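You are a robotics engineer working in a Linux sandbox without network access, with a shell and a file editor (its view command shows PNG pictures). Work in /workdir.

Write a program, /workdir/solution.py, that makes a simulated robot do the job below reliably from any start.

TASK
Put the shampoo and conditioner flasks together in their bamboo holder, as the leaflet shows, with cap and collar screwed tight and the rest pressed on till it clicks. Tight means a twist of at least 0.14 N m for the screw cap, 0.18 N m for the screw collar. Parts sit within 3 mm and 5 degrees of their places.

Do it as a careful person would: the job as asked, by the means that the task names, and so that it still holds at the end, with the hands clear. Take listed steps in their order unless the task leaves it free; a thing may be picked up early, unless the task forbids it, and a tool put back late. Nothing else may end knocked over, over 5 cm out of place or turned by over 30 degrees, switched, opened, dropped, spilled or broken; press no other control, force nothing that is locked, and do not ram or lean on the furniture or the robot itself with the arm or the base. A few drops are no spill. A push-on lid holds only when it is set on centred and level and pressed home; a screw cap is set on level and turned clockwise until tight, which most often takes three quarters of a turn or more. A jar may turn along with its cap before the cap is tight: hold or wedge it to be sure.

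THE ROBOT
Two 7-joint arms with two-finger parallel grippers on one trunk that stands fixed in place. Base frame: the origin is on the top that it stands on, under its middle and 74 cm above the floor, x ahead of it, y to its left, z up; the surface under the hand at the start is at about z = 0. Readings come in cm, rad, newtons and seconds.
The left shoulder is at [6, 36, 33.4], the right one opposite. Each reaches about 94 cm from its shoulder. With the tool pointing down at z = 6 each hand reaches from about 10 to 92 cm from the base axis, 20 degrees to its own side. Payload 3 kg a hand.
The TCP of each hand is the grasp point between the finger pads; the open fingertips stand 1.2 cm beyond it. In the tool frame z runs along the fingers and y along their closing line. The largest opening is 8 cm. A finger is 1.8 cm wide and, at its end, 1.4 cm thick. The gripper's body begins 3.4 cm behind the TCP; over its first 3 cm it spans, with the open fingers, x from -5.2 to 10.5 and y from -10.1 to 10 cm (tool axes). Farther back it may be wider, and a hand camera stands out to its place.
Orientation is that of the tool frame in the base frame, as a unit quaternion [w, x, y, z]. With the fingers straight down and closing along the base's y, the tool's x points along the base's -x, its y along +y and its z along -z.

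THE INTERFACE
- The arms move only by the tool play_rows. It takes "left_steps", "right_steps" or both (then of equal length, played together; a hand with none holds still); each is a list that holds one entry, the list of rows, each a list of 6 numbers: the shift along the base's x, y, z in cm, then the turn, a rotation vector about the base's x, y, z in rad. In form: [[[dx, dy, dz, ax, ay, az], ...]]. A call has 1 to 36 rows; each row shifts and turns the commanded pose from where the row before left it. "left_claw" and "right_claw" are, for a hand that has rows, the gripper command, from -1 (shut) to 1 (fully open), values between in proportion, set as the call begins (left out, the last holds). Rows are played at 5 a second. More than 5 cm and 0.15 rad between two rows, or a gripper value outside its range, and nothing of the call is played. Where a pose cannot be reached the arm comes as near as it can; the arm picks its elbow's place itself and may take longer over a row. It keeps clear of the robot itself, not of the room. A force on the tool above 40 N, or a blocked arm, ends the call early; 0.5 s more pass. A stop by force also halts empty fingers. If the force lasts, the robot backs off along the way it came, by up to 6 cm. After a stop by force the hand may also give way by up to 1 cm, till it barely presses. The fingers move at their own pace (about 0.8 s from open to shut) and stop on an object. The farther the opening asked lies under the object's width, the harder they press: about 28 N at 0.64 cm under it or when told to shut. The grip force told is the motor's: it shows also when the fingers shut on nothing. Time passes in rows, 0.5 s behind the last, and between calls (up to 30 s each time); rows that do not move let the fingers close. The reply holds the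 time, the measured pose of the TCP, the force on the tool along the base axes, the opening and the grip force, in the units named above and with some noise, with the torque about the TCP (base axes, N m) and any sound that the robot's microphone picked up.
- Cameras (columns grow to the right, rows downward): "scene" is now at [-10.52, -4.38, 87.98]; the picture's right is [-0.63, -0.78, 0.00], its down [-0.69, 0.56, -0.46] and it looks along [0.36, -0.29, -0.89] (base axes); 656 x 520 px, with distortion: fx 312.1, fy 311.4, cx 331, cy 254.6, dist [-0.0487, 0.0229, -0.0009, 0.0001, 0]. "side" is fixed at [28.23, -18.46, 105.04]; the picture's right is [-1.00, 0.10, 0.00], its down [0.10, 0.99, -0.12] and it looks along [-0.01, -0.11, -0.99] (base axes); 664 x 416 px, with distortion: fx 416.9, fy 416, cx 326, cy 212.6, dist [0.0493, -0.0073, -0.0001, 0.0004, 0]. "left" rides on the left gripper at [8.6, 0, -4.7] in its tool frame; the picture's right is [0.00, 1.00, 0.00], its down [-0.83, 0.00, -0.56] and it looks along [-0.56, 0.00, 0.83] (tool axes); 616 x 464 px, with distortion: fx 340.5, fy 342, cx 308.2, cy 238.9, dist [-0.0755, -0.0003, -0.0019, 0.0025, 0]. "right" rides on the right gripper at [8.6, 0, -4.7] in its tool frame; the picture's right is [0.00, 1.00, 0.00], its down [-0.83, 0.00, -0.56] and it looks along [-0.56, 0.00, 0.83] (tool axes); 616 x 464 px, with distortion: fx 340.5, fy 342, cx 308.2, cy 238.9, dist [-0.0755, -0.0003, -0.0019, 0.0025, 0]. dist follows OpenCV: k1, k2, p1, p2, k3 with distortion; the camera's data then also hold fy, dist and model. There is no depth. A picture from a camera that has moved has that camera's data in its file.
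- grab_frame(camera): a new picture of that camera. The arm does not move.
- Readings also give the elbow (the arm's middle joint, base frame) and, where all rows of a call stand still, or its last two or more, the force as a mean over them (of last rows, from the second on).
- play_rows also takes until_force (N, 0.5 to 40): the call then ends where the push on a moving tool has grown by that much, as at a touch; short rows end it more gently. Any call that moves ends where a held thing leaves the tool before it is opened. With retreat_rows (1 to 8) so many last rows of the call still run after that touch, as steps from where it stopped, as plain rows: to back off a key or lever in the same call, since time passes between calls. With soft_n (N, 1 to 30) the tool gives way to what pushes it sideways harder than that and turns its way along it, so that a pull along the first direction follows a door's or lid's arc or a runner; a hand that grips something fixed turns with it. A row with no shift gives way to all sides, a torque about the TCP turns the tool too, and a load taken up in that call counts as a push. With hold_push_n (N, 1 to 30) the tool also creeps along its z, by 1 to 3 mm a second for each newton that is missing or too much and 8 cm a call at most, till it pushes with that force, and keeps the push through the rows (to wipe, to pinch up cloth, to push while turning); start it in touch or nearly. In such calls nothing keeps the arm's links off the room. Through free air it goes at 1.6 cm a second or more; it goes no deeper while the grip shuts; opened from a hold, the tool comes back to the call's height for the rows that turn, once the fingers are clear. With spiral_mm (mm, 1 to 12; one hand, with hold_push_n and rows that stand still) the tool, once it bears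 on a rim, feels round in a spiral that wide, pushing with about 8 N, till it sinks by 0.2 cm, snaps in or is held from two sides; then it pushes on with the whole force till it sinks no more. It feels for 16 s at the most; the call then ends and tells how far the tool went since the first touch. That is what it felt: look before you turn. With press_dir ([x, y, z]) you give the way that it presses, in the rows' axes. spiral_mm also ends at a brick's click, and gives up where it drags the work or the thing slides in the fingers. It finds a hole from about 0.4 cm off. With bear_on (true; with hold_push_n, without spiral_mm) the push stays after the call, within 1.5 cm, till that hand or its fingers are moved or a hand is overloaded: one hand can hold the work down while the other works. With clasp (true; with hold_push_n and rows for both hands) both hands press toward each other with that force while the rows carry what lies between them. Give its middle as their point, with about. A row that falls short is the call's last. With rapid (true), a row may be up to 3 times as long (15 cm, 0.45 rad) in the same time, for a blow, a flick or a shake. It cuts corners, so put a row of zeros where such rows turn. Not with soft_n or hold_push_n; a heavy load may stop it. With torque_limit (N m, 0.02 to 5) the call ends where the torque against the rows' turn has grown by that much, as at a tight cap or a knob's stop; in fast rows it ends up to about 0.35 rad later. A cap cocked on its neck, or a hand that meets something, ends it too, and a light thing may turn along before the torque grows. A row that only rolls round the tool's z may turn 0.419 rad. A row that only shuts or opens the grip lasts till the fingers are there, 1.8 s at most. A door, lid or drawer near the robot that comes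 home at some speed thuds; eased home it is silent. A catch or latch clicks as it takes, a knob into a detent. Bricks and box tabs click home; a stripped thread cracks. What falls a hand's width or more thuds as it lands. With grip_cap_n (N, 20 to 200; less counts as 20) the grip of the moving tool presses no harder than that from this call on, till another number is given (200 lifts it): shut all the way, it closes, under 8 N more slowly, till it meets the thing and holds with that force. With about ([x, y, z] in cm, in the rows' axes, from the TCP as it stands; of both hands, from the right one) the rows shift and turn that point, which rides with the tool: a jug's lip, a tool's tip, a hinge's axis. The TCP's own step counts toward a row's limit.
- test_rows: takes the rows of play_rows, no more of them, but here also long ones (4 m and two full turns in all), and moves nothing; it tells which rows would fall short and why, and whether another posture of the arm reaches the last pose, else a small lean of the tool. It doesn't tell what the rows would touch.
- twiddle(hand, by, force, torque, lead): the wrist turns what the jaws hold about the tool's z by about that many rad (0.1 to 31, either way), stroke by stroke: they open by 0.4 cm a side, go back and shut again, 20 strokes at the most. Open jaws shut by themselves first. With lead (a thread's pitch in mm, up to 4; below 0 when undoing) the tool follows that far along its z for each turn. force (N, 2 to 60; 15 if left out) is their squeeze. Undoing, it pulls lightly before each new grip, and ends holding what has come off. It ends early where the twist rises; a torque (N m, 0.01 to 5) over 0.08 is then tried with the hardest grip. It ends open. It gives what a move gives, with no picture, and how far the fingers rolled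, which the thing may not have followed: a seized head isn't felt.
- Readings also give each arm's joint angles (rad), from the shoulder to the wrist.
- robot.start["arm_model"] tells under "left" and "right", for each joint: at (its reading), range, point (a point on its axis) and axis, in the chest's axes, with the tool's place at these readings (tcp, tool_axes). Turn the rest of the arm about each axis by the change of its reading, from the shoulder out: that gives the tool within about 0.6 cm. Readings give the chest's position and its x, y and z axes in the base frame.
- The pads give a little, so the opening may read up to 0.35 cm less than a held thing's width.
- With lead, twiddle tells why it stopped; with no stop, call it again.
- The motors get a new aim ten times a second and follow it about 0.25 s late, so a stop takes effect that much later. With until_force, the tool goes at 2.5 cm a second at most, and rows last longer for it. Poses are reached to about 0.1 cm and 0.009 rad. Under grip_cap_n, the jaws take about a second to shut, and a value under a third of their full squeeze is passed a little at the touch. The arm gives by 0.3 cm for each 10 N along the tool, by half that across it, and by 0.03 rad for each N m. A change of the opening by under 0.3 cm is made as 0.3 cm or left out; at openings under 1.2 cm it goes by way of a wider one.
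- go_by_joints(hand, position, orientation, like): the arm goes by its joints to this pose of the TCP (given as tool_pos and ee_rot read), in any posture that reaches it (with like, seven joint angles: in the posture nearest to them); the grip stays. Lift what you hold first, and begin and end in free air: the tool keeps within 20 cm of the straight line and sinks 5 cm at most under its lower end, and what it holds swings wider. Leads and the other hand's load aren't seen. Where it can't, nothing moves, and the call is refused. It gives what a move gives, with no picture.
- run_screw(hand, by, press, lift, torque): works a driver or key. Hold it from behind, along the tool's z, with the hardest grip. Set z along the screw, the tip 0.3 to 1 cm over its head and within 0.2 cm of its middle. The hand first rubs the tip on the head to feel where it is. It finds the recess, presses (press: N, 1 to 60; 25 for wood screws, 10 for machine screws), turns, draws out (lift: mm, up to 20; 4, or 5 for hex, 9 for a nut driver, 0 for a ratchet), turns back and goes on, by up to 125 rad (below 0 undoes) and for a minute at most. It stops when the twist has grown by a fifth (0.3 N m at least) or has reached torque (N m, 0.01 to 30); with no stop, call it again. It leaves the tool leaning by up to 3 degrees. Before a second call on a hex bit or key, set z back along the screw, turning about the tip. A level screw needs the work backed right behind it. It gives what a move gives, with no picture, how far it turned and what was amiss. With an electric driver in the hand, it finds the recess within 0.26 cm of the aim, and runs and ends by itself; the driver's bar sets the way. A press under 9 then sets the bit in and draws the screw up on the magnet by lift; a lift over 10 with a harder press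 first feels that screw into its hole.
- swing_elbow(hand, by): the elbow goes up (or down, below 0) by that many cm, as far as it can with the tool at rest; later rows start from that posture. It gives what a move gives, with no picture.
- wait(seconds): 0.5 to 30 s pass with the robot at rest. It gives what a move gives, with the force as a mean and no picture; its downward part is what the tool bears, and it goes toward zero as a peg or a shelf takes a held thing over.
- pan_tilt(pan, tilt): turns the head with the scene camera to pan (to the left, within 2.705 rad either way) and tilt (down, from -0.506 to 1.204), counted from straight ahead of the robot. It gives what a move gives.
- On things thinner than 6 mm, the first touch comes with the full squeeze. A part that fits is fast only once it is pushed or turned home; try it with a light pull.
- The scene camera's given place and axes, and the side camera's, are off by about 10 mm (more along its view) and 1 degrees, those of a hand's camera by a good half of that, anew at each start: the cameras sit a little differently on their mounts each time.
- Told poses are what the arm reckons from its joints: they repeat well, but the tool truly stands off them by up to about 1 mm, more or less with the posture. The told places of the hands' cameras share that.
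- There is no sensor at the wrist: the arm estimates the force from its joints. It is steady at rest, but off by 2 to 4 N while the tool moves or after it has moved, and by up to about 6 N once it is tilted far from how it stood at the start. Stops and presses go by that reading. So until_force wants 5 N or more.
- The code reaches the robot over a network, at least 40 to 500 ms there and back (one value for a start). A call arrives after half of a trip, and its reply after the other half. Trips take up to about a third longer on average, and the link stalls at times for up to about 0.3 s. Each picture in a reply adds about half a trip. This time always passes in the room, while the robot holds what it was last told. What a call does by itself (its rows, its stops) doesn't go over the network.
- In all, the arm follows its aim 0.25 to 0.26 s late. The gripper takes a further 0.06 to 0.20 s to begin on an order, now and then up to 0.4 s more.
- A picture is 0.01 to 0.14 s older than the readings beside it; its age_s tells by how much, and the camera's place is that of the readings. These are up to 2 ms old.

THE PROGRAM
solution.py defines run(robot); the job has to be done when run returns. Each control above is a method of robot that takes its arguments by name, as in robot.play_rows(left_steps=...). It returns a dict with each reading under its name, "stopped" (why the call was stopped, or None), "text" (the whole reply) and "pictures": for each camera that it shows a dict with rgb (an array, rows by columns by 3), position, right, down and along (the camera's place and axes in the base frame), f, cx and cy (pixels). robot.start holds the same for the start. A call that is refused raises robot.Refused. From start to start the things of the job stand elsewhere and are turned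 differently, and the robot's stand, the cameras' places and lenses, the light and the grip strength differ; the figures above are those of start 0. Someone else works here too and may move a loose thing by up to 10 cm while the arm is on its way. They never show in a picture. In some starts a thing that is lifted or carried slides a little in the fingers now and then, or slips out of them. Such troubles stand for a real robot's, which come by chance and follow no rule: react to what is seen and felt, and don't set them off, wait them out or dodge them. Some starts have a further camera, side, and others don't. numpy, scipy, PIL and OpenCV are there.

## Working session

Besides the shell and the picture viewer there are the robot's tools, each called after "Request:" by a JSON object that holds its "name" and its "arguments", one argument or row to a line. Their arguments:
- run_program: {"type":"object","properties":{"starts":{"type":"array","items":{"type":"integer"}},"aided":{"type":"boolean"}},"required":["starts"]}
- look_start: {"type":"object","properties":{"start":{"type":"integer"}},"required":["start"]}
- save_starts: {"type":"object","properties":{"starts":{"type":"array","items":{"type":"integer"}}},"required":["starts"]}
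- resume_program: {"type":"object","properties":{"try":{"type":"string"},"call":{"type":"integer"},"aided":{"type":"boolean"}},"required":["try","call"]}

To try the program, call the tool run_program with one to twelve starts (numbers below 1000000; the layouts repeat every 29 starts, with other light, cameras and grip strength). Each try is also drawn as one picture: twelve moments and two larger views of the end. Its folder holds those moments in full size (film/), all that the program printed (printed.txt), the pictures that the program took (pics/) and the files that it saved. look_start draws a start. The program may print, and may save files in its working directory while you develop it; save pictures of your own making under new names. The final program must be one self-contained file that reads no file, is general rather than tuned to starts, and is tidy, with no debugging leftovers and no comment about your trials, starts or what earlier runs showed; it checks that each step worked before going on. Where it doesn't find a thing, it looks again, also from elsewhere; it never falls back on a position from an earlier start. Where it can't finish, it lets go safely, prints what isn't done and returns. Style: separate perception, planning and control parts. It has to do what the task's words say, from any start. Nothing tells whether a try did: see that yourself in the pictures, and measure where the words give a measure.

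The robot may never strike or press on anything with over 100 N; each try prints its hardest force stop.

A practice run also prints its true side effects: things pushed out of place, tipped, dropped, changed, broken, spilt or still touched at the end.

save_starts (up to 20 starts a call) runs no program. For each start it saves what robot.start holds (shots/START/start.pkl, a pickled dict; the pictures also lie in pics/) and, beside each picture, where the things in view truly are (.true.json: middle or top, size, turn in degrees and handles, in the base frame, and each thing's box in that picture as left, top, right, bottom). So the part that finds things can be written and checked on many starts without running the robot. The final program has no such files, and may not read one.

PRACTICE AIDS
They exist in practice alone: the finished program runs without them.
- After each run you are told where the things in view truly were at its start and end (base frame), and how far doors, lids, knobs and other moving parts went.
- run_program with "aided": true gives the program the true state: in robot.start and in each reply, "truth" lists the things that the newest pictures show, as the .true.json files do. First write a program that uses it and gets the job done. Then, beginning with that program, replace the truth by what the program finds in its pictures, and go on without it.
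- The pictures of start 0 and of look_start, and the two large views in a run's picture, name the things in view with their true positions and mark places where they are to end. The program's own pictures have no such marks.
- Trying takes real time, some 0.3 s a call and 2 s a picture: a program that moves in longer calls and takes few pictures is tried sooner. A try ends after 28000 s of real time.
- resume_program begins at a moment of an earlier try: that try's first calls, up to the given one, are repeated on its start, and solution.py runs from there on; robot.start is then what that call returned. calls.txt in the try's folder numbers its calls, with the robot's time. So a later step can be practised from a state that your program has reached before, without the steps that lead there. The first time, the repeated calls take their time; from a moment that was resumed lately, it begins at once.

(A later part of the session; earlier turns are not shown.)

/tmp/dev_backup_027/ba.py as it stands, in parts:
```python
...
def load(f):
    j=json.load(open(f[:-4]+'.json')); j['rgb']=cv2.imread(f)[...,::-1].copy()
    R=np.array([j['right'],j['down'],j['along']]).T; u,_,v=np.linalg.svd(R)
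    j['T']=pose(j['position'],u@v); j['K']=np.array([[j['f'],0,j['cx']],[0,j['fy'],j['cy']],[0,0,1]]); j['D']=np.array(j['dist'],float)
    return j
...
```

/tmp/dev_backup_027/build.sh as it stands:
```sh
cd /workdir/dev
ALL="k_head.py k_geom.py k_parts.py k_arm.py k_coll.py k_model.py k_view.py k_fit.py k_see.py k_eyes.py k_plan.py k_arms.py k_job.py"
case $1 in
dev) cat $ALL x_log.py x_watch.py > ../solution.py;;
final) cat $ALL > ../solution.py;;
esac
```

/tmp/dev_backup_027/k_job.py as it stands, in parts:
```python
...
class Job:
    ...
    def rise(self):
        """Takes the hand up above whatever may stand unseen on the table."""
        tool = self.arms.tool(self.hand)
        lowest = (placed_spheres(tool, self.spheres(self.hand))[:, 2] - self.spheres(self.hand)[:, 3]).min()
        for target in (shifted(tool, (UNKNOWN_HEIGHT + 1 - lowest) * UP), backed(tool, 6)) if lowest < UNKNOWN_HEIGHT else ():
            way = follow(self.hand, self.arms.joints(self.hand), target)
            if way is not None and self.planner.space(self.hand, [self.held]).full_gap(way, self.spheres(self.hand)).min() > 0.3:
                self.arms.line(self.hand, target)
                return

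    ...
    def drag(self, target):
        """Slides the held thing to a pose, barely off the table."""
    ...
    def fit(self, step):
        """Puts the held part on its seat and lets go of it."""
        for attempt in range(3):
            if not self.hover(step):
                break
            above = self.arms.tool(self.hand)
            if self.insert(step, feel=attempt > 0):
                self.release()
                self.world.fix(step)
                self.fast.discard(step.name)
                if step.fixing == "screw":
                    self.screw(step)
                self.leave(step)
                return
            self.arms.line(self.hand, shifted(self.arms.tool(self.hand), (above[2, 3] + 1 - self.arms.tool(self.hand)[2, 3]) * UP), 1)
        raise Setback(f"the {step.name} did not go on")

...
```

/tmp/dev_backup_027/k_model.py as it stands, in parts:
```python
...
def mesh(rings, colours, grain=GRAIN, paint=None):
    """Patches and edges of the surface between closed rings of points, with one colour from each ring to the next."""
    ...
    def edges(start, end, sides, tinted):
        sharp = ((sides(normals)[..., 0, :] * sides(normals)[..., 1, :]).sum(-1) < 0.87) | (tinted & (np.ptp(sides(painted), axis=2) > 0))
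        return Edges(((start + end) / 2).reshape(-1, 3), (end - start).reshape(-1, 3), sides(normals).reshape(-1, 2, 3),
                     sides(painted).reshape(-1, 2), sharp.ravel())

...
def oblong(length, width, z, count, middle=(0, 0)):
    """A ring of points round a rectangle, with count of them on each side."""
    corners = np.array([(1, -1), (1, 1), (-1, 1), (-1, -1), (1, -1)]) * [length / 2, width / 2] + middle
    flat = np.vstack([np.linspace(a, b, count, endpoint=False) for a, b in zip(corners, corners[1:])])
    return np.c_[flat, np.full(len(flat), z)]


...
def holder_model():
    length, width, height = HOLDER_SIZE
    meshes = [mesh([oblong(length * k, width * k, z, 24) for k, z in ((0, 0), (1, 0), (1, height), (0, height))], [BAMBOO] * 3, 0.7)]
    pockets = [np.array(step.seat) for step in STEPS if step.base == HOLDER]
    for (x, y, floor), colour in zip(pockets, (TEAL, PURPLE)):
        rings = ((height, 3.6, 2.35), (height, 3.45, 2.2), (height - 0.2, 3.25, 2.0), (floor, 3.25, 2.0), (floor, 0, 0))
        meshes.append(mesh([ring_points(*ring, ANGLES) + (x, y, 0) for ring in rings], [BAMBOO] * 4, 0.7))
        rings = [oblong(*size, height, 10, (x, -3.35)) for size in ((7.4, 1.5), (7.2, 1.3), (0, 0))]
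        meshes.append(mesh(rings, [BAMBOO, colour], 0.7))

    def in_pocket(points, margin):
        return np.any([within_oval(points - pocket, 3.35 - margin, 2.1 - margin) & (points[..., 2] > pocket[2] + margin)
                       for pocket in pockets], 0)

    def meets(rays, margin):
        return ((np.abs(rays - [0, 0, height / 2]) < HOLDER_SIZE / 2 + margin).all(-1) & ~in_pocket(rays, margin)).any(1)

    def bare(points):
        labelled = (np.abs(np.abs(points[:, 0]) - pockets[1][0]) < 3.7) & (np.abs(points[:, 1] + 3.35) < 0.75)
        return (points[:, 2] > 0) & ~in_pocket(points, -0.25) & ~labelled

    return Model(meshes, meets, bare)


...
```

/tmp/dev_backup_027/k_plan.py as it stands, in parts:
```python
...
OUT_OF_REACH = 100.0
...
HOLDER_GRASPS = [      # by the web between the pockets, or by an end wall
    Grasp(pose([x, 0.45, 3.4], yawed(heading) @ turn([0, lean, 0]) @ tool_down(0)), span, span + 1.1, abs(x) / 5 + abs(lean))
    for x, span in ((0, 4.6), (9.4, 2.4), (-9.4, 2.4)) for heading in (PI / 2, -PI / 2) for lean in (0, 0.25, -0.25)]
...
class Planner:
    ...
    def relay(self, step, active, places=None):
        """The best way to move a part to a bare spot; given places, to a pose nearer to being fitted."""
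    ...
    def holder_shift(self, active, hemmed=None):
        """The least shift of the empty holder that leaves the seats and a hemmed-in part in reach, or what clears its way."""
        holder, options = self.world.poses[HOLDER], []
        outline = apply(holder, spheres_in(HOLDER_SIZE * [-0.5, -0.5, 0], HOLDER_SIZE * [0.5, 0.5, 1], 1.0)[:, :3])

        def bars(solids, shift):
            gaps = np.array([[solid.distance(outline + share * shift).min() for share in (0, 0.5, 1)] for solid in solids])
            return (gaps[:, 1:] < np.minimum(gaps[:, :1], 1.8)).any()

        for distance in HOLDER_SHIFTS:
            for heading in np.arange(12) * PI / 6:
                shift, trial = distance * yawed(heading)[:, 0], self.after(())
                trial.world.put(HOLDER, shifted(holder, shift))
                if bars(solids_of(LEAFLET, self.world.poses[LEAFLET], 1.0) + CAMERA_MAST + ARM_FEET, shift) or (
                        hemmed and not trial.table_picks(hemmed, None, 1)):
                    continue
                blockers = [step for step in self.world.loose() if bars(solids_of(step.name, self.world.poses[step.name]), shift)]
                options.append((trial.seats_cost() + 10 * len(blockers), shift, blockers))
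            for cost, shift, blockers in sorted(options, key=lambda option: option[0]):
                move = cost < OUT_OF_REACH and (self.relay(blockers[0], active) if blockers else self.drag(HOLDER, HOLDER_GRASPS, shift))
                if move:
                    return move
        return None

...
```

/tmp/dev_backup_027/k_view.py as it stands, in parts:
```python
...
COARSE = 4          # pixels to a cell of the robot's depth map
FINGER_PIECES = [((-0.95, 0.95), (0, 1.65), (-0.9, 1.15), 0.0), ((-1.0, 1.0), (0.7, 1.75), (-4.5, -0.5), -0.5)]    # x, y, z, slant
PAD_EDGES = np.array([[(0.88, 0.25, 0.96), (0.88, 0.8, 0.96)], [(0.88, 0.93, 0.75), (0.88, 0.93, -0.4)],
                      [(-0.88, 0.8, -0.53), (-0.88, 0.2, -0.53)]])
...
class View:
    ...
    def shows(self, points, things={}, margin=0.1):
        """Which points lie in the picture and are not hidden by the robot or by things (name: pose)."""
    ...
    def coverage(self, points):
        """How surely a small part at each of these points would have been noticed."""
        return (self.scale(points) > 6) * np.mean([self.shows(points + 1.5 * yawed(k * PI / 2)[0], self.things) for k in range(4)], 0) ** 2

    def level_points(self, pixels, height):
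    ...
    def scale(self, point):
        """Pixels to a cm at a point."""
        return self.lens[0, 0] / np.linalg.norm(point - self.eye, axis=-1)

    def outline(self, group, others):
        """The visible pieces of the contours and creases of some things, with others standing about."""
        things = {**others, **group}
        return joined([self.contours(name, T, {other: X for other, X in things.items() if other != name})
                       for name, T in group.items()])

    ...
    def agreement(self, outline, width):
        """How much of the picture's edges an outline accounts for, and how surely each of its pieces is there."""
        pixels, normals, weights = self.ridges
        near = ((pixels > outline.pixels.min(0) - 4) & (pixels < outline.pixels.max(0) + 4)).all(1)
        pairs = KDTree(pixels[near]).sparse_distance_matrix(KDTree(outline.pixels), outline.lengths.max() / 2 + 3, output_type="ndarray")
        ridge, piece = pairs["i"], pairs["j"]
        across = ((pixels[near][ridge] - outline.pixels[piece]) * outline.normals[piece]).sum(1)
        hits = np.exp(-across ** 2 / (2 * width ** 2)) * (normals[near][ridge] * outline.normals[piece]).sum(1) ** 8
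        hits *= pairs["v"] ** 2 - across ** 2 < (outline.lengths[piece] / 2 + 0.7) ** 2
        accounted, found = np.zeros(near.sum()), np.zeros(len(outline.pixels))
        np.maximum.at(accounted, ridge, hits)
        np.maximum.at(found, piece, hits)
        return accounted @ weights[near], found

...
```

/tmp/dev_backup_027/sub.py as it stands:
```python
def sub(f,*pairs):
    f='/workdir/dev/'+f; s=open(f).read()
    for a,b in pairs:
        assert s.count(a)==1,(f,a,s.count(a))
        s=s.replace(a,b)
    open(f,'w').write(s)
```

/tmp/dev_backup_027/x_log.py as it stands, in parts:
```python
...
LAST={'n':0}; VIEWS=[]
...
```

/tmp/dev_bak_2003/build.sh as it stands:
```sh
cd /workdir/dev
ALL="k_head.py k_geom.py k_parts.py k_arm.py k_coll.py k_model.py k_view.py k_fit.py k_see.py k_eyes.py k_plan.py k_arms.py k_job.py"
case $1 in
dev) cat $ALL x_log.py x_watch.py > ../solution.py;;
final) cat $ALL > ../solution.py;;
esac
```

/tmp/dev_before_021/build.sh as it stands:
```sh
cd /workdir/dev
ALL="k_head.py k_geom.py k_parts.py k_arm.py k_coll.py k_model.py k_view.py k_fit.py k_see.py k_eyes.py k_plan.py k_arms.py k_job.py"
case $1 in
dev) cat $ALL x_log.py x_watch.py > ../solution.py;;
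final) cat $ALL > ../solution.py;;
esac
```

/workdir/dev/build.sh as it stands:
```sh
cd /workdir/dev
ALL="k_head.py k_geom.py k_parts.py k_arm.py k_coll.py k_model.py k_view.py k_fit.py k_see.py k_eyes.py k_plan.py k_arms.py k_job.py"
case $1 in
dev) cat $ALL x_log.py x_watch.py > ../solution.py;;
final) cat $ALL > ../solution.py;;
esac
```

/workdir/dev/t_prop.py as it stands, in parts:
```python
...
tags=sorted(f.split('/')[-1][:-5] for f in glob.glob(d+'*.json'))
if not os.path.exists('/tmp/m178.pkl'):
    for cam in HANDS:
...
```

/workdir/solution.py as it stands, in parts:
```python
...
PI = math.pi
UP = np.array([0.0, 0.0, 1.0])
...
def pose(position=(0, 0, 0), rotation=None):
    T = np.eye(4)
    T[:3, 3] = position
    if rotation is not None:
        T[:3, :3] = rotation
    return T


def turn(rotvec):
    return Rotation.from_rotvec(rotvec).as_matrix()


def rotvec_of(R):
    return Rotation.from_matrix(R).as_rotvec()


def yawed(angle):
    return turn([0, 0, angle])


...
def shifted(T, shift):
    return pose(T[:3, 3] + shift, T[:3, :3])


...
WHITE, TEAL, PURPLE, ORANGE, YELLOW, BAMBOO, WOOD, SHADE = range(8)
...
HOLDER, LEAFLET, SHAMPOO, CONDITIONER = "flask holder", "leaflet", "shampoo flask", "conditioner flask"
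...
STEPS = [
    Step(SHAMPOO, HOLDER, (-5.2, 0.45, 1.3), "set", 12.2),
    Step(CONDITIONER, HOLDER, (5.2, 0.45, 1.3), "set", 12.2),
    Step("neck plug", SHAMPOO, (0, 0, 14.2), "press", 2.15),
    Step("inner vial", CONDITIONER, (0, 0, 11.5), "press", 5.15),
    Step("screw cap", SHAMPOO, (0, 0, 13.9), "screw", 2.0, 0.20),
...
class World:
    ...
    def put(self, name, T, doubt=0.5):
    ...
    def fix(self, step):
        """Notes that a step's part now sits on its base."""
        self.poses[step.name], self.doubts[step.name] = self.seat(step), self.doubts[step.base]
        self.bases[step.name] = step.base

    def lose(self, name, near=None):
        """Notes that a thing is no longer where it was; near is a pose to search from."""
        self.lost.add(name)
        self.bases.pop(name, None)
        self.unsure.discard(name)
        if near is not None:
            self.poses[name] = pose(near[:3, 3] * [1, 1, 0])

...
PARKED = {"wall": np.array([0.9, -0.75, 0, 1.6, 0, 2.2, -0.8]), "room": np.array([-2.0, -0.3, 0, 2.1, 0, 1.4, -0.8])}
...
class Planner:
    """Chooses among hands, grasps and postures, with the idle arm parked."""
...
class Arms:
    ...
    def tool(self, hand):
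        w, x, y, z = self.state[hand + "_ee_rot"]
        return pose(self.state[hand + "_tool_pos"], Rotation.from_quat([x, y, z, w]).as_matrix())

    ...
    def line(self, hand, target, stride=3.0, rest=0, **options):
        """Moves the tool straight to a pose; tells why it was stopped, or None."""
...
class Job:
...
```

```bash
cd /workdir && bash dev/build.sh dev && python3 - <<'E'
import os,pickle
mounts,poses=pickle.load(open('/tmp/m178.pkl','rb'))
open('/workdir/solution.py','a').write(f'''
_P={ {n:T.round(3).tolist() for n,T in poses.items()} }
def _survey(self):
    LAST['job']=self
    for n,T in _P.items():
        T=np.array(T); self.world.put(n,pose(T[:3,3],turn(rotvec_of(T[:3,:3]))),0.5)
    for s in STEPS[:7]: self.world.fix(s); self.done.append(s.name); self.fast.add(s.name)
    self.world.lose('oval compartment',self.arms.tool('right'))
    self.planner=Planner(self.world); self.hand='right'; self.parked={{'left':PARKED['room']}}
Job.survey=_survey
_adv=Job.advance
Job.advance=lambda self,step: None if step.name in self.done else _adv(self,step)
''')
E
python3 -c "import solution"
```

```text
(no output)
```

Request:
{"name": "resume_program", "arguments": {
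  "try": "027_start178",
  "call": 314
}}

```text
start 178: the program ran to its end; ended at 1071 s after 171 calls; force stops 0; side effects: none; picture: runs/028_start178/film.png
truly, at the start (base frame, cm): flask holder middle [45.7, 35.1, 2.1], turned 48.0 degrees; shampoo flask middle [17.8, 29.0, 7.6], turned 70.0 degrees; conditioner flask middle [28.1, 14.8, 7.6], turned 37.0 degrees; inner vial middle [19.1, 16.7, 2.4], turned 136.0 degrees; neck plug middle [46.7, 54.5, 0.9], turned -174.0 degrees; screw cap middle [65.3, 37.0, 1.2], turned -150.0 degrees; oval compartment middle [43.3, 15.6, 2.1], turned 10.0 degrees; short flask top middle [31.9, 50.3, 1.2], turned 88.0 degrees; nozzle insert middle [23.1, 6.1, 1.0], turned 17.0 degrees; screw collar middle [24.9, -13.6, 0.9], turned 54.0 degrees; tall flask top middle [28.2, -0.2, 2.1], turned 47.0 degrees; leaflet middle [59.4, 6.2, 13.3], turned -142.0 degrees
truly, at the end (base frame, cm): flask holder middle [45.7, 35.1, 2.1], turned 48.0 degrees; shampoo flask middle [41.9, 31.5, 8.9], turned 48.0 degrees; conditioner flask middle [48.9, 39.2, 8.9], turned -134.0 degrees; inner vial middle [48.8, 39.2, 15.1], turned -47.0 degrees; neck plug middle [41.9, 31.5, 16.4], turned 175.0 degrees; screw cap middle [41.9, 31.5, 16.4], turned -160.0 degrees; oval compartment middle [41.9, 31.5, 16.8], turned 48.0 degrees; short flask top middle [41.9, 31.5, 19.3], turned 48.0 degrees; nozzle insert middle [48.8, 39.2, 17.9], turned 106.0 degrees; screw collar middle [48.9, 39.2, 16.0], turned 137.0 degrees; tall flask top middle [48.9, 39.2, 17.3], turned 45.0 degrees
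Both flasks are put together in their holder.
cpu 52 robot time 1069.3 views 29 calls 168 MB 240
BAD 0 LOST 0 REFUSED 0 again [] CHECK unaided
```

```bash
cd /workdir && grep -n -E "found|carry_out|sight|put_down" runs/028_start178/log.txt | head -8 | cut -c1-170; bash dev/build.sh final && python3 -c "import solution" && diff /tmp/solution_027.py solution.py; awk 'length>130{print FILENAME": "FNR": "length}' dev/k_*.py
```

```text
6:   v1 found oval compartment [46.2 11.9  2.4] tilt 104 
9:#13 t=765.6 carry_out oval compartment left cost 14.6 lean 39 at [46.2 12.   2.4] spot None
16:#28 t=803.1 carry_out oval compartment left cost 12.8 lean 29 at [45.9 12.4  2.9] spot [30. 20.  0.]
17:   v9 sight oval compartment by [0.03 0.01 0.  ] 
19:   v10 sight oval compartment by [0.04 0.   0.  ] 
20:#42 t=839.9 put_down 
23:   v12 sight oval compartment by [-0.12 -0.09 -0.  ] 
24:#56 t=864.6 carry_out oval compartment right cost 1.7 lean 0 at [29.9 19.9  2.8] spot None
1310,1311c1310,1321
< def detections(view, name, others, riders={}):
<     """Poses at which a picture may show a thing at rest on the table, the best first. riders: what sits on it, and where."""
---
> def propped(view, name, T, others):
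>     """The pose near T that fits a part which leans on something, with only its lowest point on the table."""
>     for _ in range(2):
>         T = fitted(view, {name: T}, others, middle_of(name, T), np.diag([0.4, 0.4, 0.2, 0.2, 0.2, 0.15]))[0] @ T
>         sight = middle_of(name, T) - view.eye
>         T = shifted(T, -sight * apply(T, SHAPES[name].hull)[:, 2].min() / sight[2])
>     return T
> 
> 
> def detections(view, name, others, riders={}, fallen=False):
>     """Poses at which a picture may show a thing at rest on the table, the best first.
>     riders: what sits on it, and where. One that has fallen may also lean on something."""
1323a1334,1336
>         if fallen and here and here[0].merit > 0.3:
>             match = matched(view, name, propped(view, name, here[0].pose, others), others, odds)
>             found.append(match._replace(merit=match.merit - 0.4))
1387c1400,1401
<         found = detections(view, name, self.standing(name), self.riders(name))
---
>         fallen = name in self.world.lost and name in SHAPES and view.camera in self.mounts
>         found = detections(view, name, self.standing(name), self.riders(name), fallen)
dev/k_job.py: 368: 134
dev/k_model.py: 38: 138
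dev/k_model.py: 109: 133
dev/k_plan.py: 487: 137
dev/k_view.py: 17: 131
dev/k_view.py: 127: 139
dev/k_view.py: 200: 137
```

```bash
cd /workdir/dev && python3 - <<'E'
from sub import sub
sub('k_job.py',('''            self.arms.line(self.hand, shifted(self.arms.tool(self.hand), (above[2, 3] + 1 - self.arms.tool(self.hand)[2, 3]) * UP), 1)
''','''            tool = self.arms.tool(self.hand)
            self.arms.line(self.hand, shifted(tool, (above[2, 3] + 1 - tool[2, 3]) * UP), 1)
'''))
sub('k_model.py',('''        sharp = ((sides(normals)[..., 0, :] * sides(normals)[..., 1, :]).sum(-1) < 0.87) | (tinted & (np.ptp(sides(painted), axis=2) > 0))
''','''        creased = (sides(normals)[..., 0, :] * sides(normals)[..., 1, :]).sum(-1) < 0.87
        sharp = creased | (tinted & (np.ptp(sides(painted), axis=2) > 0))
'''),('''    meshes = [mesh([oblong(length * k, width * k, z, 24) for k, z in ((0, 0), (1, 0), (1, height), (0, height))], [BAMBOO] * 3, 0.7)]
''','''    block = [oblong(length * k, width * k, z, 24) for k, z in ((0, 0), (1, 0), (1, height), (0, height))]
    meshes = [mesh(block, [BAMBOO] * 3, 0.7)]
'''))
sub('k_plan.py',('''                move = cost < OUT_OF_REACH and (self.relay(blockers[0], active) if blockers else self.drag(HOLDER, HOLDER_GRASPS, shift))
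''','''                move = cost < OUT_OF_REACH and (
                    self.relay(blockers[0], active) if blockers else self.drag(HOLDER, HOLDER_GRASPS, shift))
'''))
sub('k_view.py',('''FINGER_PIECES = [((-0.95, 0.95), (0, 1.65), (-0.9, 1.15), 0.0), ((-1.0, 1.0), (0.7, 1.75), (-4.5, -0.5), -0.5)]    # x, y, z, slant
''','''FINGER_PIECES = [((-0.95, 0.95), (0, 1.65), (-0.9, 1.15), 0.0),      # x, y, z, slant
                 ((-1.0, 1.0), (0.7, 1.75), (-4.5, -0.5), -0.5)]
'''),('''        return (self.scale(points) > 6) * np.mean([self.shows(points + 1.5 * yawed(k * PI / 2)[0], self.things) for k in range(4)], 0) ** 2
''','''        shown = [self.shows(points + 1.5 * yawed(k * PI / 2)[0], self.things) for k in range(4)]
        return (self.scale(points) > 6) * np.mean(shown, 0) ** 2
'''),('''        pairs = KDTree(pixels[near]).sparse_distance_matrix(KDTree(outline.pixels), outline.lengths.max() / 2 + 3, output_type="ndarray")
''','''        reach = outline.lengths.max() / 2 + 3
        pairs = KDTree(pixels[near]).sparse_distance_matrix(KDTree(outline.pixels), reach, output_type="ndarray")
'''))
E
cd /workdir && bash dev/build.sh final && python3 - <<'E'
import ast,re,solution
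src=open('solution.py').read(); t=ast.parse(src)
names=[n.name for n in ast.walk(t) if isinstance(n,(ast.FunctionDef,ast.ClassDef))]+[x.id for n in t.body if isinstance(n,ast.Assign) for x in ast.walk(n.targets[0]) if isinstance(x,ast.Name)]+[(a.asname or a.name) for n in t.body if isinstance(n,(ast.Import,ast.ImportFrom)) for a in n.names]
print('unused:',[n for n in set(names) if len(re.findall(r'\b'+n+r'\b',src))<2])
E
OMP_NUM_THREADS=1 python3 dev/t_prop.py 2>&1 | sed 's/np.float64//g; s/array//g' | cut -c1-120 | head -5; md5sum solution.py; cp solution.py /tmp/solution_029.py
```

```text
unused: ['run']
leaflet [59.4  6.2  0. ] [59.4  6.2  0. ]
359_right shows True [(([46.1 , 12.32,  2.1 ]), 90, (0.72), (1.0), (0.89))] 1.2
362_right shows True [(([46.21, 12.47,  2.1 ]), 90, (0.94), (1.0), (0.93))] 1.1
366_right shows True [(([45.82, 12.36,  2.1 ]), 90, (0.76), (1.0), (0.9))] 0.7
369_right shows True [(([46.11, 12.47,  2.1 ]), 90, (0.86), (0.52), (0.88))] 0.8
3c7904500a53d268f82ad77839e027e1  solution.py
```

Request:
{"name": "run_program", "arguments": {
  "starts": [186,187,188,189,190,191,192,207]
}}

```text
start 186: the program ran to its end; ended at 874 s after 458 calls; force stops 0; side effects: none; picture: runs/029_start186/film.png
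truly, at the start (base frame, cm): flask holder middle [31.8, -14.1, 2.1], turned -122.0 degrees; shampoo flask middle [47.5, -23.7, 7.6], turned -45.0 degrees; conditioner flask middle [42.8, -29.9, 7.6], turned 22.0 degrees; inner vial middle [50.3, -17.2, 2.4], turned 103.0 degrees; neck plug middle [32.6, -33.3, 0.9], turned -56.0 degrees; screw cap middle [36.3, -26.2, 1.2], turned -116.0 degrees; oval compartment middle [8.4, -12.5, 2.1], turned -57.0 degrees; short flask top middle [19.2, 4.8, 1.2], turned 160.0 degrees; nozzle insert middle [27.1, -38.4, 1.0], turned -72.0 degrees; screw collar middle [32.1, -49.8, 0.9], turned -169.0 degrees; tall flask top middle [22.5, -46.3, 2.1], turned -40.0 degrees; leaflet middle [55.7, -1.5, 13.3], turned -41.0 degrees
truly, at the end (base frame, cm): flask holder middle [31.8, -14.1, 2.1], turned -122.0 degrees; shampoo flask middle [34.9, -9.9, 8.9], turned 60.0 degrees; conditioner flask middle [29.4, -18.7, 8.9], turned 60.0 degrees; inner vial middle [29.4, -18.8, 15.1], turned 73.0 degrees; neck plug middle [34.9, -9.9, 16.4], turned -41.0 degrees; screw cap middle [34.9, -9.9, 16.4], turned -130.0 degrees; oval compartment middle [34.9, -9.9, 16.8], turned 60.0 degrees; short flask top middle [34.9, -9.9, 19.3], turned 61.0 degrees; nozzle insert middle [29.4, -18.8, 17.9], turned -54.0 degrees; screw collar middle [29.4, -18.7, 16.0], turned -56.0 degrees; tall flask top middle [29.4, -18.7, 17.3], turned -119.0 degrees
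Both flasks are put together in their holder.

start 187: the program ran to its end; ended at 799 s after 414 calls; force stops 0; side effects: none; picture: runs/029_start187/film.png
truly, at the start (base frame, cm): flask holder middle [32.9, 23.7, 2.1], turned -134.0 degrees; shampoo flask middle [44.2, 36.5, 7.6], turned 146.0 degrees; conditioner flask middle [15.4, -9.1, 7.6], turned -106.0 degrees; inner vial middle [5.4, 17.7, 2.4], turned -26.0 degrees; neck plug middle [49.6, 27.7, 0.9], turned -28.0 degrees; screw cap middle [38.6, 8.2, 1.2], turned 3.0 degrees; oval compartment middle [63.9, 31.0, 2.1], turned -66.0 degrees; short flask top middle [20.7, 27.1, 1.2], turned 147.0 degrees; nozzle insert middle [34.0, 5.5, 1.0], turned 138.0 degrees; screw collar middle [23.8, 11.5, 0.9], turned -73.0 degrees; tall flask top middle [15.3, 4.6, 2.1], turned -44.0 degrees; leaflet middle [56.4, -1.4, 13.3], turned -147.0 degrees
truly, at the end (base frame, cm): flask holder middle [32.9, 23.7, 2.1], turned -134.0 degrees; shampoo flask middle [36.8, 27.1, 8.9], turned -134.0 degrees; conditioner flask middle [29.5, 19.7, 8.9], turned 45.0 degrees; inner vial middle [29.6, 19.8, 15.1], turned -70.0 degrees; neck plug middle [36.8, 27.1, 16.4], turned -28.0 degrees; screw cap middle [36.8, 27.1, 16.4], turned 5.0 degrees; oval compartment middle [36.8, 27.1, 16.8], turned -134.0 degrees; short flask top middle [36.8, 27.1, 19.3], turned 45.0 degrees; nozzle insert middle [29.6, 19.8, 17.9], turned 152.0 degrees; screw collar middle [29.5, 19.7, 16.0], turned -85.0 degrees; tall flask top middle [29.5, 19.7, 17.3], turned -135.0 degrees
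screw cap: things have moved about the screw cap
Both flasks are put together in their holder.

start 188: the program ran to its end; ended at 737 s after 347 calls; force stops 0; side effects: none; picture: runs/029_start188/film.png
truly, at the start (base frame, cm): flask holder middle [34.5, -22.1, 2.1], turned -47.0 degrees; shampoo flask middle [42.8, -9.2, 7.6], turned -165.0 degrees; conditioner flask middle [40.9, -42.6, 7.6], turned 94.0 degrees; inner vial middle [20.5, -9.4, 2.4], turned 160.0 degrees; neck plug middle [22.3, 7.1, 0.9], turned 169.0 degrees; screw cap middle [9.6, -7.8, 1.2], turned 89.0 degrees; oval compartment middle [28.0, -32.1, 2.1], turned 150.0 degrees; short flask top middle [27.8, -1.6, 1.2], turned 145.0 degrees; nozzle insert middle [18.7, -22.8, 1.0], turned -132.0 degrees; screw collar middle [51.4, -47.1, 0.9], turned -88.0 degrees; tall flask top middle [61.7, -35.2, 2.1], turned 169.0 degrees; leaflet middle [56.1, 1.6, 13.3], turned -44.0 degrees
truly, at the end (base frame, cm): flask holder middle [34.5, -22.1, 2.1], turned -47.0 degrees; shampoo flask middle [31.3, -18.0, 8.9], turned 132.0 degrees; conditioner flask middle [38.4, -25.6, 8.9], turned 133.0 degrees; inner vial middle [38.4, -25.6, 15.1], turned 174.0 degrees; neck plug middle [31.3, -18.0, 16.4], turned 120.0 degrees; screw cap middle [31.3, -18.0, 16.4], turned 144.0 degrees; oval compartment middle [31.3, -18.0, 16.8], turned -49.0 degrees; short flask top middle [31.3, -18.0, 19.3], turned 131.0 degrees; nozzle insert middle [38.4, -25.6, 17.9], turned -118.0 degrees; screw collar middle [38.4, -25.6, 16.0], turned -124.0 degrees; tall flask top middle [38.4, -25.6, 17.3], turned -46.0 degrees
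Both flasks are put together in their holder.

start 189: the program ran to its end; ended at 1031 s after 522 calls; force stops 0; side effects: none; picture: runs/029_start189/film.png
truly, at the start (base frame, cm): flask holder middle [24.5, -14.5, 2.1], turned -46.0 degrees; shampoo flask middle [25.5, 1.0, 7.6], turned 150.0 degrees; conditioner flask middle [45.3, -33.0, 7.6], turned -70.0 degrees; inner vial middle [35.5, -6.8, 2.4], turned -56.0 degrees; neck plug middle [20.3, 8.4, 0.9], turned 130.0 degrees; screw cap middle [19.1, 14.2, 1.2], turned 178.0 degrees; oval compartment middle [11.0, -23.6, 2.1], turned -39.0 degrees; short flask top middle [20.7, -25.8, 1.2], turned 52.0 degrees; nozzle insert middle [62.3, -31.2, 1.0], turned -116.0 degrees; screw collar middle [18.4, -39.2, 0.9], turned -50.0 degrees; tall flask top middle [42.6, -16.0, 2.1], turned 147.0 degrees; leaflet middle [53.0, 4.6, 13.3], turned -39.0 degrees
truly, at the end (base frame, cm): flask holder middle [24.5, -14.5, 2.1], turned -46.0 degrees; shampoo flask middle [21.2, -10.4, 8.9], turned 134.0 degrees; conditioner flask middle [28.4, -18.0, 8.9], turned -47.0 degrees; inner vial middle [28.4, -18.0, 15.1], turned -62.0 degrees; neck plug middle [21.2, -10.4, 16.4], turned -125.0 degrees; screw cap middle [21.2, -10.4, 16.4], turned 74.0 degrees; oval compartment middle [21.2, -10.4, 16.8], turned -46.0 degrees; short flask top middle [21.2, -10.4, 19.3], turned 134.0 degrees; nozzle insert middle [28.4, -18.0, 17.9], turned -178.0 degrees; screw collar middle [28.4, -18.0, 16.0], turned 1.0 degrees; tall flask top middle [28.4, -18.0, 17.3], turned -46.0 degrees
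short flask top: the short flask top slipped in the fingers
Both flasks are put together in their holder.

start 190: the program ran to its end; ended at 927 s after 504 calls; force stops 0; side effects: none; picture: runs/029_start190/film.png
truly, at the start (base frame, cm): flask holder middle [34.3, -24.1, 2.1], turned 42.0 degrees; shampoo flask middle [28.9, -40.7, 7.6], turned 122.0 degrees; conditioner flask middle [63.2, -45.7, 7.6], turned -51.0 degrees; inner vial middle [23.1, -44.9, 2.4], turned -121.0 degrees; neck plug middle [14.8, -16.2, 0.9], turned -141.0 degrees; screw cap middle [25.2, -16.9, 1.2], turned 101.0 degrees; oval compartment middle [29.6, -6.1, 2.1], turned 67.0 degrees; short flask top middle [22.3, 4.4, 1.2], turned -4.0 degrees; nozzle insert middle [54.9, -31.8, 1.0], turned 89.0 degrees; screw collar middle [52.4, -17.0, 0.9], turned 74.0 degrees; tall flask top middle [43.9, -38.1, 2.1], turned -76.0 degrees; leaflet middle [55.8, 1.0, 13.3], turned -46.0 degrees
truly, at the end (base frame, cm): flask holder middle [34.3, -24.1, 2.1], turned 42.0 degrees; shampoo flask middle [30.2, -27.3, 8.9], turned -139.0 degrees; conditioner flask middle [38.0, -20.3, 8.9], turned 40.0 degrees; inner vial middle [37.9, -20.3, 15.1], turned 168.0 degrees; neck plug middle [30.2, -27.3, 16.4], turned -129.0 degrees; screw cap middle [30.2, -27.3, 16.4], turned 97.0 degrees; oval compartment middle [30.2, -27.3, 16.8], turned 42.0 degrees; short flask top middle [30.2, -27.3, 19.3], turned -138.0 degrees; nozzle insert middle [37.9, -20.3, 17.9], turned 101.0 degrees; screw collar middle [38.0, -20.3, 16.0], turned -13.0 degrees; tall flask top middle [38.0, -20.3, 17.3], turned -140.0 degrees
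tall flask top: things have moved about the tall flask top
short flask top: the left hand fell short (stopped in row 9 (left hand): the force on the tool changed by as much as was asked; the commanded pose now lies on the row's line, as far along as the tool got)
short flask top: things have moved about the short flask top
short flask top: the short flask top slipped in the fingers
Both flasks are put together in their holder.

start 191: the program ran to its end; ended at 1064 s after 500 calls; force stops 0; side effects: none; picture: runs/029_start191/film.png
truly, at the start (base frame, cm): flask holder middle [36.8, -23.1, 2.1], turned -45.0 degrees; shampoo flask middle [29.5, 0.1, 7.6], turned 49.0 degrees; conditioner flask middle [53.1, -28.1, 7.6], turned 34.0 degrees; inner vial middle [47.7, -55.1, 2.4], turned -90.0 degrees; neck plug middle [47.5, -20.9, 0.9], turned -37.0 degrees; screw cap middle [23.6, 6.4, 1.2], turned -104.0 degrees; oval compartment middle [18.4, -11.2, 2.1], turned 138.0 degrees; short flask top middle [15.1, -23.5, 1.2], turned -12.0 degrees; nozzle insert middle [27.5, -44.1, 1.0], turned -94.0 degrees; screw collar middle [38.8, -45.3, 0.9], turned 0.0 degrees; tall flask top middle [28.6, -34.1, 2.1], turned 146.0 degrees; leaflet middle [55.3, 0.7, 13.3], turned -48.0 degrees
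truly, at the end (base frame, cm): flask holder middle [36.8, -23.1, 2.1], turned -45.0 degrees; shampoo flask middle [33.5, -19.2, 8.9], turned -45.0 degrees; conditioner flask middle [40.9, -26.5, 8.9], turned -45.0 degrees; inner vial middle [40.9, -26.5, 15.1], turned 17.0 degrees; neck plug middle [33.5, -19.2, 16.4], turned -24.0 degrees; screw cap middle [33.5, -19.2, 16.4], turned -134.0 degrees; oval compartment middle [33.5, -19.2, 16.8], turned -45.0 degrees; short flask top middle [33.5, -19.2, 19.3], turned -46.0 degrees; nozzle insert middle [40.9, -26.5, 17.9], turned -110.0 degrees; screw collar middle [40.9, -26.5, 16.0], turned 65.0 degrees; tall flask top middle [40.9, -26.5, 17.3], turned -46.0 degrees
inner vial: the inner vial slipped in the fingers
Both flasks are put together in their holder.

start 192: the program ran to its end; ended at 944 s after 492 calls; force stops 0; side effects: none; picture: runs/029_start192/film.png
truly, at the start (base frame, cm): flask holder middle [43.1, 34.3, 2.1], turned 47.0 degrees; shampoo flask middle [46.3, 20.9, 7.6], turned 49.0 degrees; conditioner flask middle [24.5, -0.7, 7.6], turned 100.0 degrees; inner vial middle [33.9, 19.5, 2.4], turned 98.0 degrees; neck plug middle [24.3, 34.9, 0.9], turned -55.0 degrees; screw cap middle [16.1, 27.2, 1.2], turned 11.0 degrees; oval compartment middle [36.9, 44.3, 2.1], turned -12.0 degrees; short flask top middle [57.8, 35.9, 1.2], turned 32.0 degrees; nozzle insert middle [46.8, 12.6, 1.0], turned 109.0 degrees; screw collar middle [33.9, 9.0, 0.9], turned -80.0 degrees; tall flask top middle [18.9, 9.5, 2.1], turned -161.0 degrees; leaflet middle [55.9, 0.8, 13.3], turned -140.0 degrees
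truly, at the end (base frame, cm): flask holder middle [43.1, 34.3, 2.1], turned 47.0 degrees; shampoo flask middle [39.3, 30.8, 8.9], turned 48.0 degrees; conditioner flask middle [46.3, 38.5, 8.9], turned -133.0 degrees; inner vial middle [46.3, 38.5, 15.1], turned 115.0 degrees; neck plug middle [39.3, 30.8, 16.4], turned -82.0 degrees; screw cap middle [39.3, 30.8, 16.4], turned 29.0 degrees; oval compartment middle [39.3, 30.8, 16.8], turned -131.0 degrees; short flask top middle [39.3, 30.8, 19.3], turned 48.0 degrees; nozzle insert middle [46.3, 38.5, 17.9], turned 141.0 degrees; screw collar middle [46.3, 38.5, 16.0], turned -13.0 degrees; tall flask top middle [46.3, 38.5, 17.3], turned -133.0 degrees
tall flask top: the tall flask top did not go on
Both flasks are put together in their holder.

start 207: the program ran to its end; ended at 9 s after 8 calls; force stops 0; side effects: none; picture: runs/029_start207/film.png
truly, at the start (base frame, cm): flask holder middle [45.8, 35.1, 2.1], turned 48.0 degrees; shampoo flask middle [17.8, 29.0, 7.6], turned 70.0 degrees; conditioner flask middle [28.1, 14.8, 7.6], turned 36.0 degrees; inner vial middle [19.1, 16.7, 2.4], turned 136.0 degrees; neck plug middle [46.7, 54.5, 0.9], turned -174.0 degrees; screw cap middle [65.3, 37.0, 1.2], turned -150.0 degrees; oval compartment middle [43.3, 15.6, 2.1], turned 10.0 degrees; short flask top middle [32.0, 50.2, 1.2], turned 88.0 degrees; nozzle insert middle [23.1, 6.0, 1.0], turned 17.0 degrees; screw collar middle [24.9, -13.6, 0.9], turned 54.0 degrees; tall flask top middle [28.2, -0.3, 2.1], turned 47.0 degrees; leaflet middle [59.4, 6.2, 13.3], turned -142.0 degrees
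truly, at the end (base frame, cm): flask holder middle [45.8, 35.1, 2.1], turned 48.0 degrees; shampoo flask middle [17.8, 29.0, 7.6], turned 70.0 degrees; conditioner flask middle [28.1, 14.8, 7.6], turned 36.0 degrees; inner vial middle [19.1, 16.7, 2.4], turned 136.0 degrees; neck plug middle [46.7, 54.5, 0.9], turned -174.0 degrees; screw cap middle [65.3, 37.0, 1.2], turned -150.0 degrees; oval compartment middle [43.3, 15.6, 2.1], turned 10.0 degrees; short flask top middle [32.0, 50.2, 1.2], turned 88.0 degrees; nozzle insert middle [23.1, 6.0, 1.0], turned 17.0 degrees; screw collar middle [24.9, -13.6, 0.9], turned 54.0 degrees; tall flask top middle [28.2, -0.3, 2.1], turned 47.0 degrees; leaflet middle [59.4, 6.2, 13.3], turned -142.0 degrees
Stopped: the left arm has no way (it found no way there; nothing moved).
Not done: shampoo flask, conditioner flask, neck plug, inner vial, screw cap, nozzle insert, screw collar, oval compartment, tall flask top, short flask top
```

```bash
cd /workdir && cat runs/029_start207/calls.txt; ls runs/029_start207/pics; cat dev/k_arm.py; sed -n 168,275p dev/k_coll.py
```

```text
1 1.5 s play_rows
2 1.9 s grab_frame
3 5.7 s go_by_joints
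4 7.8 s go_by_joints
000_left.json
000_left.png
000_right.json
000_right.png
000_scene.json
000_scene.png
000_side.json
000_side.png
002_scene.json
002_scene.png


# --------------------------------------------------------------------------
# Planning: arm kinematics. The left arm is the mirror image of the right one.
# --------------------------------------------------------------------------

LINKS = [(0, 33.4, 0), (0, 0, -PI / 2), (0, 31.6, PI / 2), (8.25, 0, PI / 2),
         (-8.25, 38.4, -PI / 2), (0, 0, PI / 2), (8.8, 0, PI / 2)]   # a, d, alpha
JOINT_SIGN = np.array([1, 1, 1, -1, 1, -1, 1.0])
JOINT_ZERO = np.array([0, 0, 0, 0, 0, PI, PI / 4])
JOINT_LOW = np.array([-2.862, -1.728, -2.862, 0.105, -2.862, -0.576, -3.648])
JOINT_HIGH = np.array([2.862, 1.728, 2.862, 2.95, 2.862, 3.124, 2.077])
WRIST_BEND = 5
ARM_BASE = pose([6, -36, 0])
WRIST_TO_TCP = pose([0, 0, 20.71], yawed(3 * PI / 4))
MIRROR = np.diag([1.0, -1, 1, 1])


def link_step(index, angle):
    a, d, alpha = LINKS[index]
    ca, sa, c, s = math.cos(alpha), math.sin(alpha), np.cos(angle), np.sin(angle)
    T = np.zeros(np.shape(angle) + (4, 4))
    T[..., 0, 0], T[..., 0, 1], T[..., 0, 3] = c, -s, a
    T[..., 1, 0], T[..., 1, 1], T[..., 1, 2], T[..., 1, 3] = s * ca, c * ca, -sa, -sa * d
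    T[..., 2, 0], T[..., 2, 1], T[..., 2, 2], T[..., 2, 3] = s * sa, c * sa, ca, ca * d
    T[..., 3, 3] = 1
    return T


def link_frames(hand, joints):
    """Frames (n, 9, 4, 4) of the base, the seven links and the tool for n postures."""
    angles = np.atleast_2d(joints) * JOINT_SIGN + JOINT_ZERO
    frames = [np.broadcast_to(ARM_BASE, (len(angles), 4, 4))]
    for i in range(7):
        frames.append(frames[-1] @ link_step(i, angles[:, i]))
    frames.append(frames[-1] @ WRIST_TO_TCP)
    frames = np.stack(frames, 1)
    if hand == "left":
        frames = MIRROR @ frames
        frames[:, 8] = frames[:, 8] @ MIRROR
    return frames


def tool_at(hand, joints):
    return link_frames(hand, joints)[0, 8]


def foot_of(hand):
    return (MIRROR @ ARM_BASE if hand == "left" else ARM_BASE)[:3, 3]


def joint_room(joints):
    return np.minimum(joints - JOINT_LOW, JOINT_HIGH - joints).min(-1)


def postures(hand, T, step=0.06):
    """Postures (n, 7) that put the tool at T, sampled along the arm's spare freedom."""
    if hand == "left":
        T = MIRROR @ T @ MIRROR
    q7 = np.tile(np.arange(-2.84, 2.85, step), 2)
    branch = np.repeat([1.0, -1.0], len(q7) // 2)
    F6 = inverse(ARM_BASE) @ T @ inverse(WRIST_TO_TCP) @ np.linalg.inv(link_step(6, q7))
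    R6 = F6[:, :3, :3]
    v = np.einsum("nji,nj->ni", R6, [0, 0, LINKS[0][1]] - F6[:, :3, 3])
    upper, fore, offset = LINKS[2][1], LINKS[4][1], LINKS[3][0]
    l1, l2 = math.hypot(upper, offset), math.hypot(fore, offset)
    with np.errstate(invalid="ignore", divide="ignore"):
        inner = np.arccos((l1 ** 2 + l2 ** 2 - (v ** 2).sum(1)) / (2 * l1 * l2))
        q4 = inner - PI - math.atan2(offset, upper) - math.atan2(offset, fore)
        sx = offset - offset * np.cos(q4) - upper * np.sin(q4)
        sz = -fore + offset * np.sin(q4) - upper * np.cos(q4)
        q6 = np.arctan2(v[:, 0], v[:, 1]) + branch * np.arccos(sz / np.hypot(v[:, 0], v[:, 1]))
        q6 = (q6 + 1) % (2 * PI) - 1
        q5 = np.arctan2(v[:, 2] / sx, (v[:, 0] * np.cos(q6) - v[:, 1] * np.sin(q6)) / sx)
    ok = np.isfinite(q5)
    q4, q5, q6, q7 = q4[ok], q5[ok], q6[ok], q7[ok]
    R3 = R6[ok] @ (link_step(3, q4) @ link_step(4, q5) @ link_step(5, q6))[:, :3, :3].transpose(0, 2, 1)
    found = []
    for s in (1, -1):
        found.append(np.c_[np.arctan2(s * R3[:, 1, 2], s * R3[:, 0, 2]), s * np.arccos(np.clip(R3[:, 2, 2], -1, 1)),
                           np.arctan2(s * R3[:, 2, 1], -s * R3[:, 2, 0]), q4, q5, q6, q7])
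    joints = (np.vstack(found) - JOINT_ZERO) * JOINT_SIGN
    return joints[joint_room(joints) > 0]


def follow(hand, joints, target, spacing=2.0):
    """Postures along the tool's straight way to target, or None where the joints give out."""
    start = tool_at(hand, joints)
    gap = pose_gap(start, target)
    count = max(1, math.ceil(max(np.linalg.norm(gap[:3]) / spacing, np.linalg.norm(gap[3:]) / 0.12)))
    sign = JOINT_SIGN * (-1 if hand == "left" else 1)
    weight = np.r_[np.full(3, 0.03), np.ones(3)]
    way, q = [], np.array(joints, float)
    for k in range(1, count + 1):
        goal = stepped(start, gap * k / count)
        for _ in range(8):
            frames = link_frames(hand, q)[0]
            error = pose_gap(frames[8], goal) * weight
            if np.abs(error).max() < 2e-3:
                break
            axes = frames[1:8, :3, 2] * sign[:, None]
            J = np.c_[np.cross(axes, frames[8, :3, 3] - frames[1:8, :3, 3]), axes].T * weight[:, None]
            room = np.minimum(q - JOINT_LOW, JOINT_HIGH - q)
            ease = np.clip(room / 0.25, 0.05, 1) ** 2
            q = q + ease * (J.T @ np.linalg.solve((J * ease) @ J.T + 1e-4 * np.eye(6), error))
        else:
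            return None
        if joint_room(q) < 0.02:
            return None
        way.append(q)
    return np.array(way)


def plan_route(space, start, goal, tool, low=False):
    """Postures that lead from start to goal by straight moves of the joints, well clear of things; or None."""
    wide, fair, narrow = (Router(space, start, goal, tool, margin) for margin in (2.5, 1.5, 0.7))
    route = (wide.skim() if low else None) or wide.hop() or fair.hop() or wide.search(120) or fair.search(120)
    return route or narrow.hop() or narrow.search(400) or narrow.search(600)


class Router:
    """Finds ways between two postures that keep a margin; less is let pass near the ends."""

    def __init__(self, space, start, goal, tool, margin):
        self.space, self.ends, self.tool, self.margin = space, np.array([start, goal]), tool, margin
        self.end_gap = np.minimum(space.full_gap(self.ends, tool) - 0.25, margin)
        self.end_place = link_frames(space.hand, self.ends)[:, 8, :3, 3]

    def blocked(self, way, band):
        places = link_frames(self.space.hand, way)[:, 8, :3, 3]
        away = np.linalg.norm(places[:, None] - self.end_place, axis=-1)
        needed = np.minimum((self.end_gap + self.margin * away / 20).min(1), self.margin)
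        return (self.space.full_gap(way, self.tool) < needed) | (places[:, 2] < band[0]) | (places[:, 2] > band[1])

    def advance(self, a, b, band=ANY_HEIGHT):
        """The posture up to which the straight way from a to b is clear: b itself, one short of it, or None."""
        way = np.linspace(a, b, max(3, int(np.abs(a - b).max() / 0.035)))
        for first in range(0, len(way), 16):
            blocked = self.blocked(way[first:first + 16], band)
            if blocked.any():
                last = first + blocked.argmax() - 3
                return way[last] if last > 2 else None
        return b

    def skim(self):
        """A way on which the tool stays low, so that a thing that slips from it does not fall far."""
        start, goal = self.ends
        stops = np.linspace(start, goal, 3 + int(np.abs(goal - start).max() / 0.4))
        tools, slope = link_frames(self.space.hand, stops)[:, 8], np.linspace(*self.end_place[:, 2], len(stops))
        for lift in (2, 5, 8, 11, 14):
            heights = np.minimum(slope + lift, max(slope.max(), slope.min() + lift))
            band = (slope.min() - 1.5, heights.max() + 2.5)
            rises = [follow(self.space.hand, stop, shifted(T, (height - T[2, 3]) * UP), 4)
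                     for stop, T, height in zip(stops, tools, heights)]
            if all(rise is not None for rise in rises):
                way = [start, *(rise[-1] for rise in rises), goal]
                if all(self.advance(a, b, band) is b for a, b in zip(way, way[1:])):
                    return self.shortened(way, band)
        return None

    def hop(self):
        """The straight way, or one over things: up from the start and down to the goal."""
        start, goal = self.ends
        if self.advance(start, goal) is goal:
            return [goal]
        tools = [tool_at(self.space.hand, end) for end in self.ends]
        for height in np.arange(min(self.end_place[:, 2]) + 4, max(self.end_place[:, 2]) + 22, 4):
            rises = [follow(self.space.hand, end, shifted(T, max(0, height - T[2, 3]) * UP), 4)
                     for end, T in zip(self.ends, tools)]
            if all(rise is not None for rise in rises):
                way = [start, rises[0][-1], rises[1][-1], goal]
                if all(self.advance(a, b) is b for a, b in zip(way, way[1:])):
                    return self.shortened(way)
        return None

    def search(self, effort):
        """Grows a tree of postures from either end till they meet."""
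        start, goal = self.ends
        random, trees = np.random.default_rng(effort), [[(start, None)], [(goal, None)]]
        for attempt in range(effort):
            own, share = trees[attempt % 2], random.uniform(0, 0.6)
            aim = (1 - share) * self.ends[attempt % 2] + share * self.ends[1 - attempt % 2]
            aim = (own[random.integers(len(own))][0] if attempt % 3 == 2 else aim) + random.normal(0, 0.1 + attempt / 300, 7)
            aim[[1, 3]] -= random.uniform(0, 0.5, 2)
            aim, tips = np.clip(aim, JOINT_LOW + 0.15, JOINT_HIGH - 0.15), {}
            for side in (attempt % 2, 1 - attempt % 2):
                parent = min(trees[side], key=lambda node: np.linalg.norm(node[0] - aim))
                reached = self.advance(parent[0], aim)
                if reached is None:
                    break
                tips[side] = (reached, parent)
                trees[side].append(tips[side])
                if len(tips) == 2 and reached is aim:
                    return self.tightened(self.branch(tips[0])[::-1] + self.branch(tips[1])[1:])
                aim = reached
        return None

    def branch(self, node):
        return [] if node is None else [node[0]] + self.branch(node[1])

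    def tightened(self, way):
        """Cuts the corners of a way as far as it stays clear."""
        for shares in ((0.8, 0.5, 0.25), (0.5, 0.25), (0.5, 0.25)):
            way, cut = [way[0], *self.shortened(way)], [way[0]]
            for corner, after in zip(way[1:], way[2:]):
                chords = ((corner + share * (cut[-1] - corner), corner + share * (after - corner)) for share in shares)
                cut += next((chord for chord in chords if self.advance(*chord) is chord[1]), [corner])
            way = cut + way[-1:]
        return self.shortened(way)

    def shortened(self, way, band=ANY_HEIGHT):
        kept = [0]
        while kept[-1] < len(way) - 1:
            kept.append(next(k for k in range(len(way) - 1, kept[-1], -1)
                             if k == kept[-1] + 1 or self.advance(way[kept[-1]], way[k], band) is way[k]))
        return [way[k] for k in kept[1:]]
```

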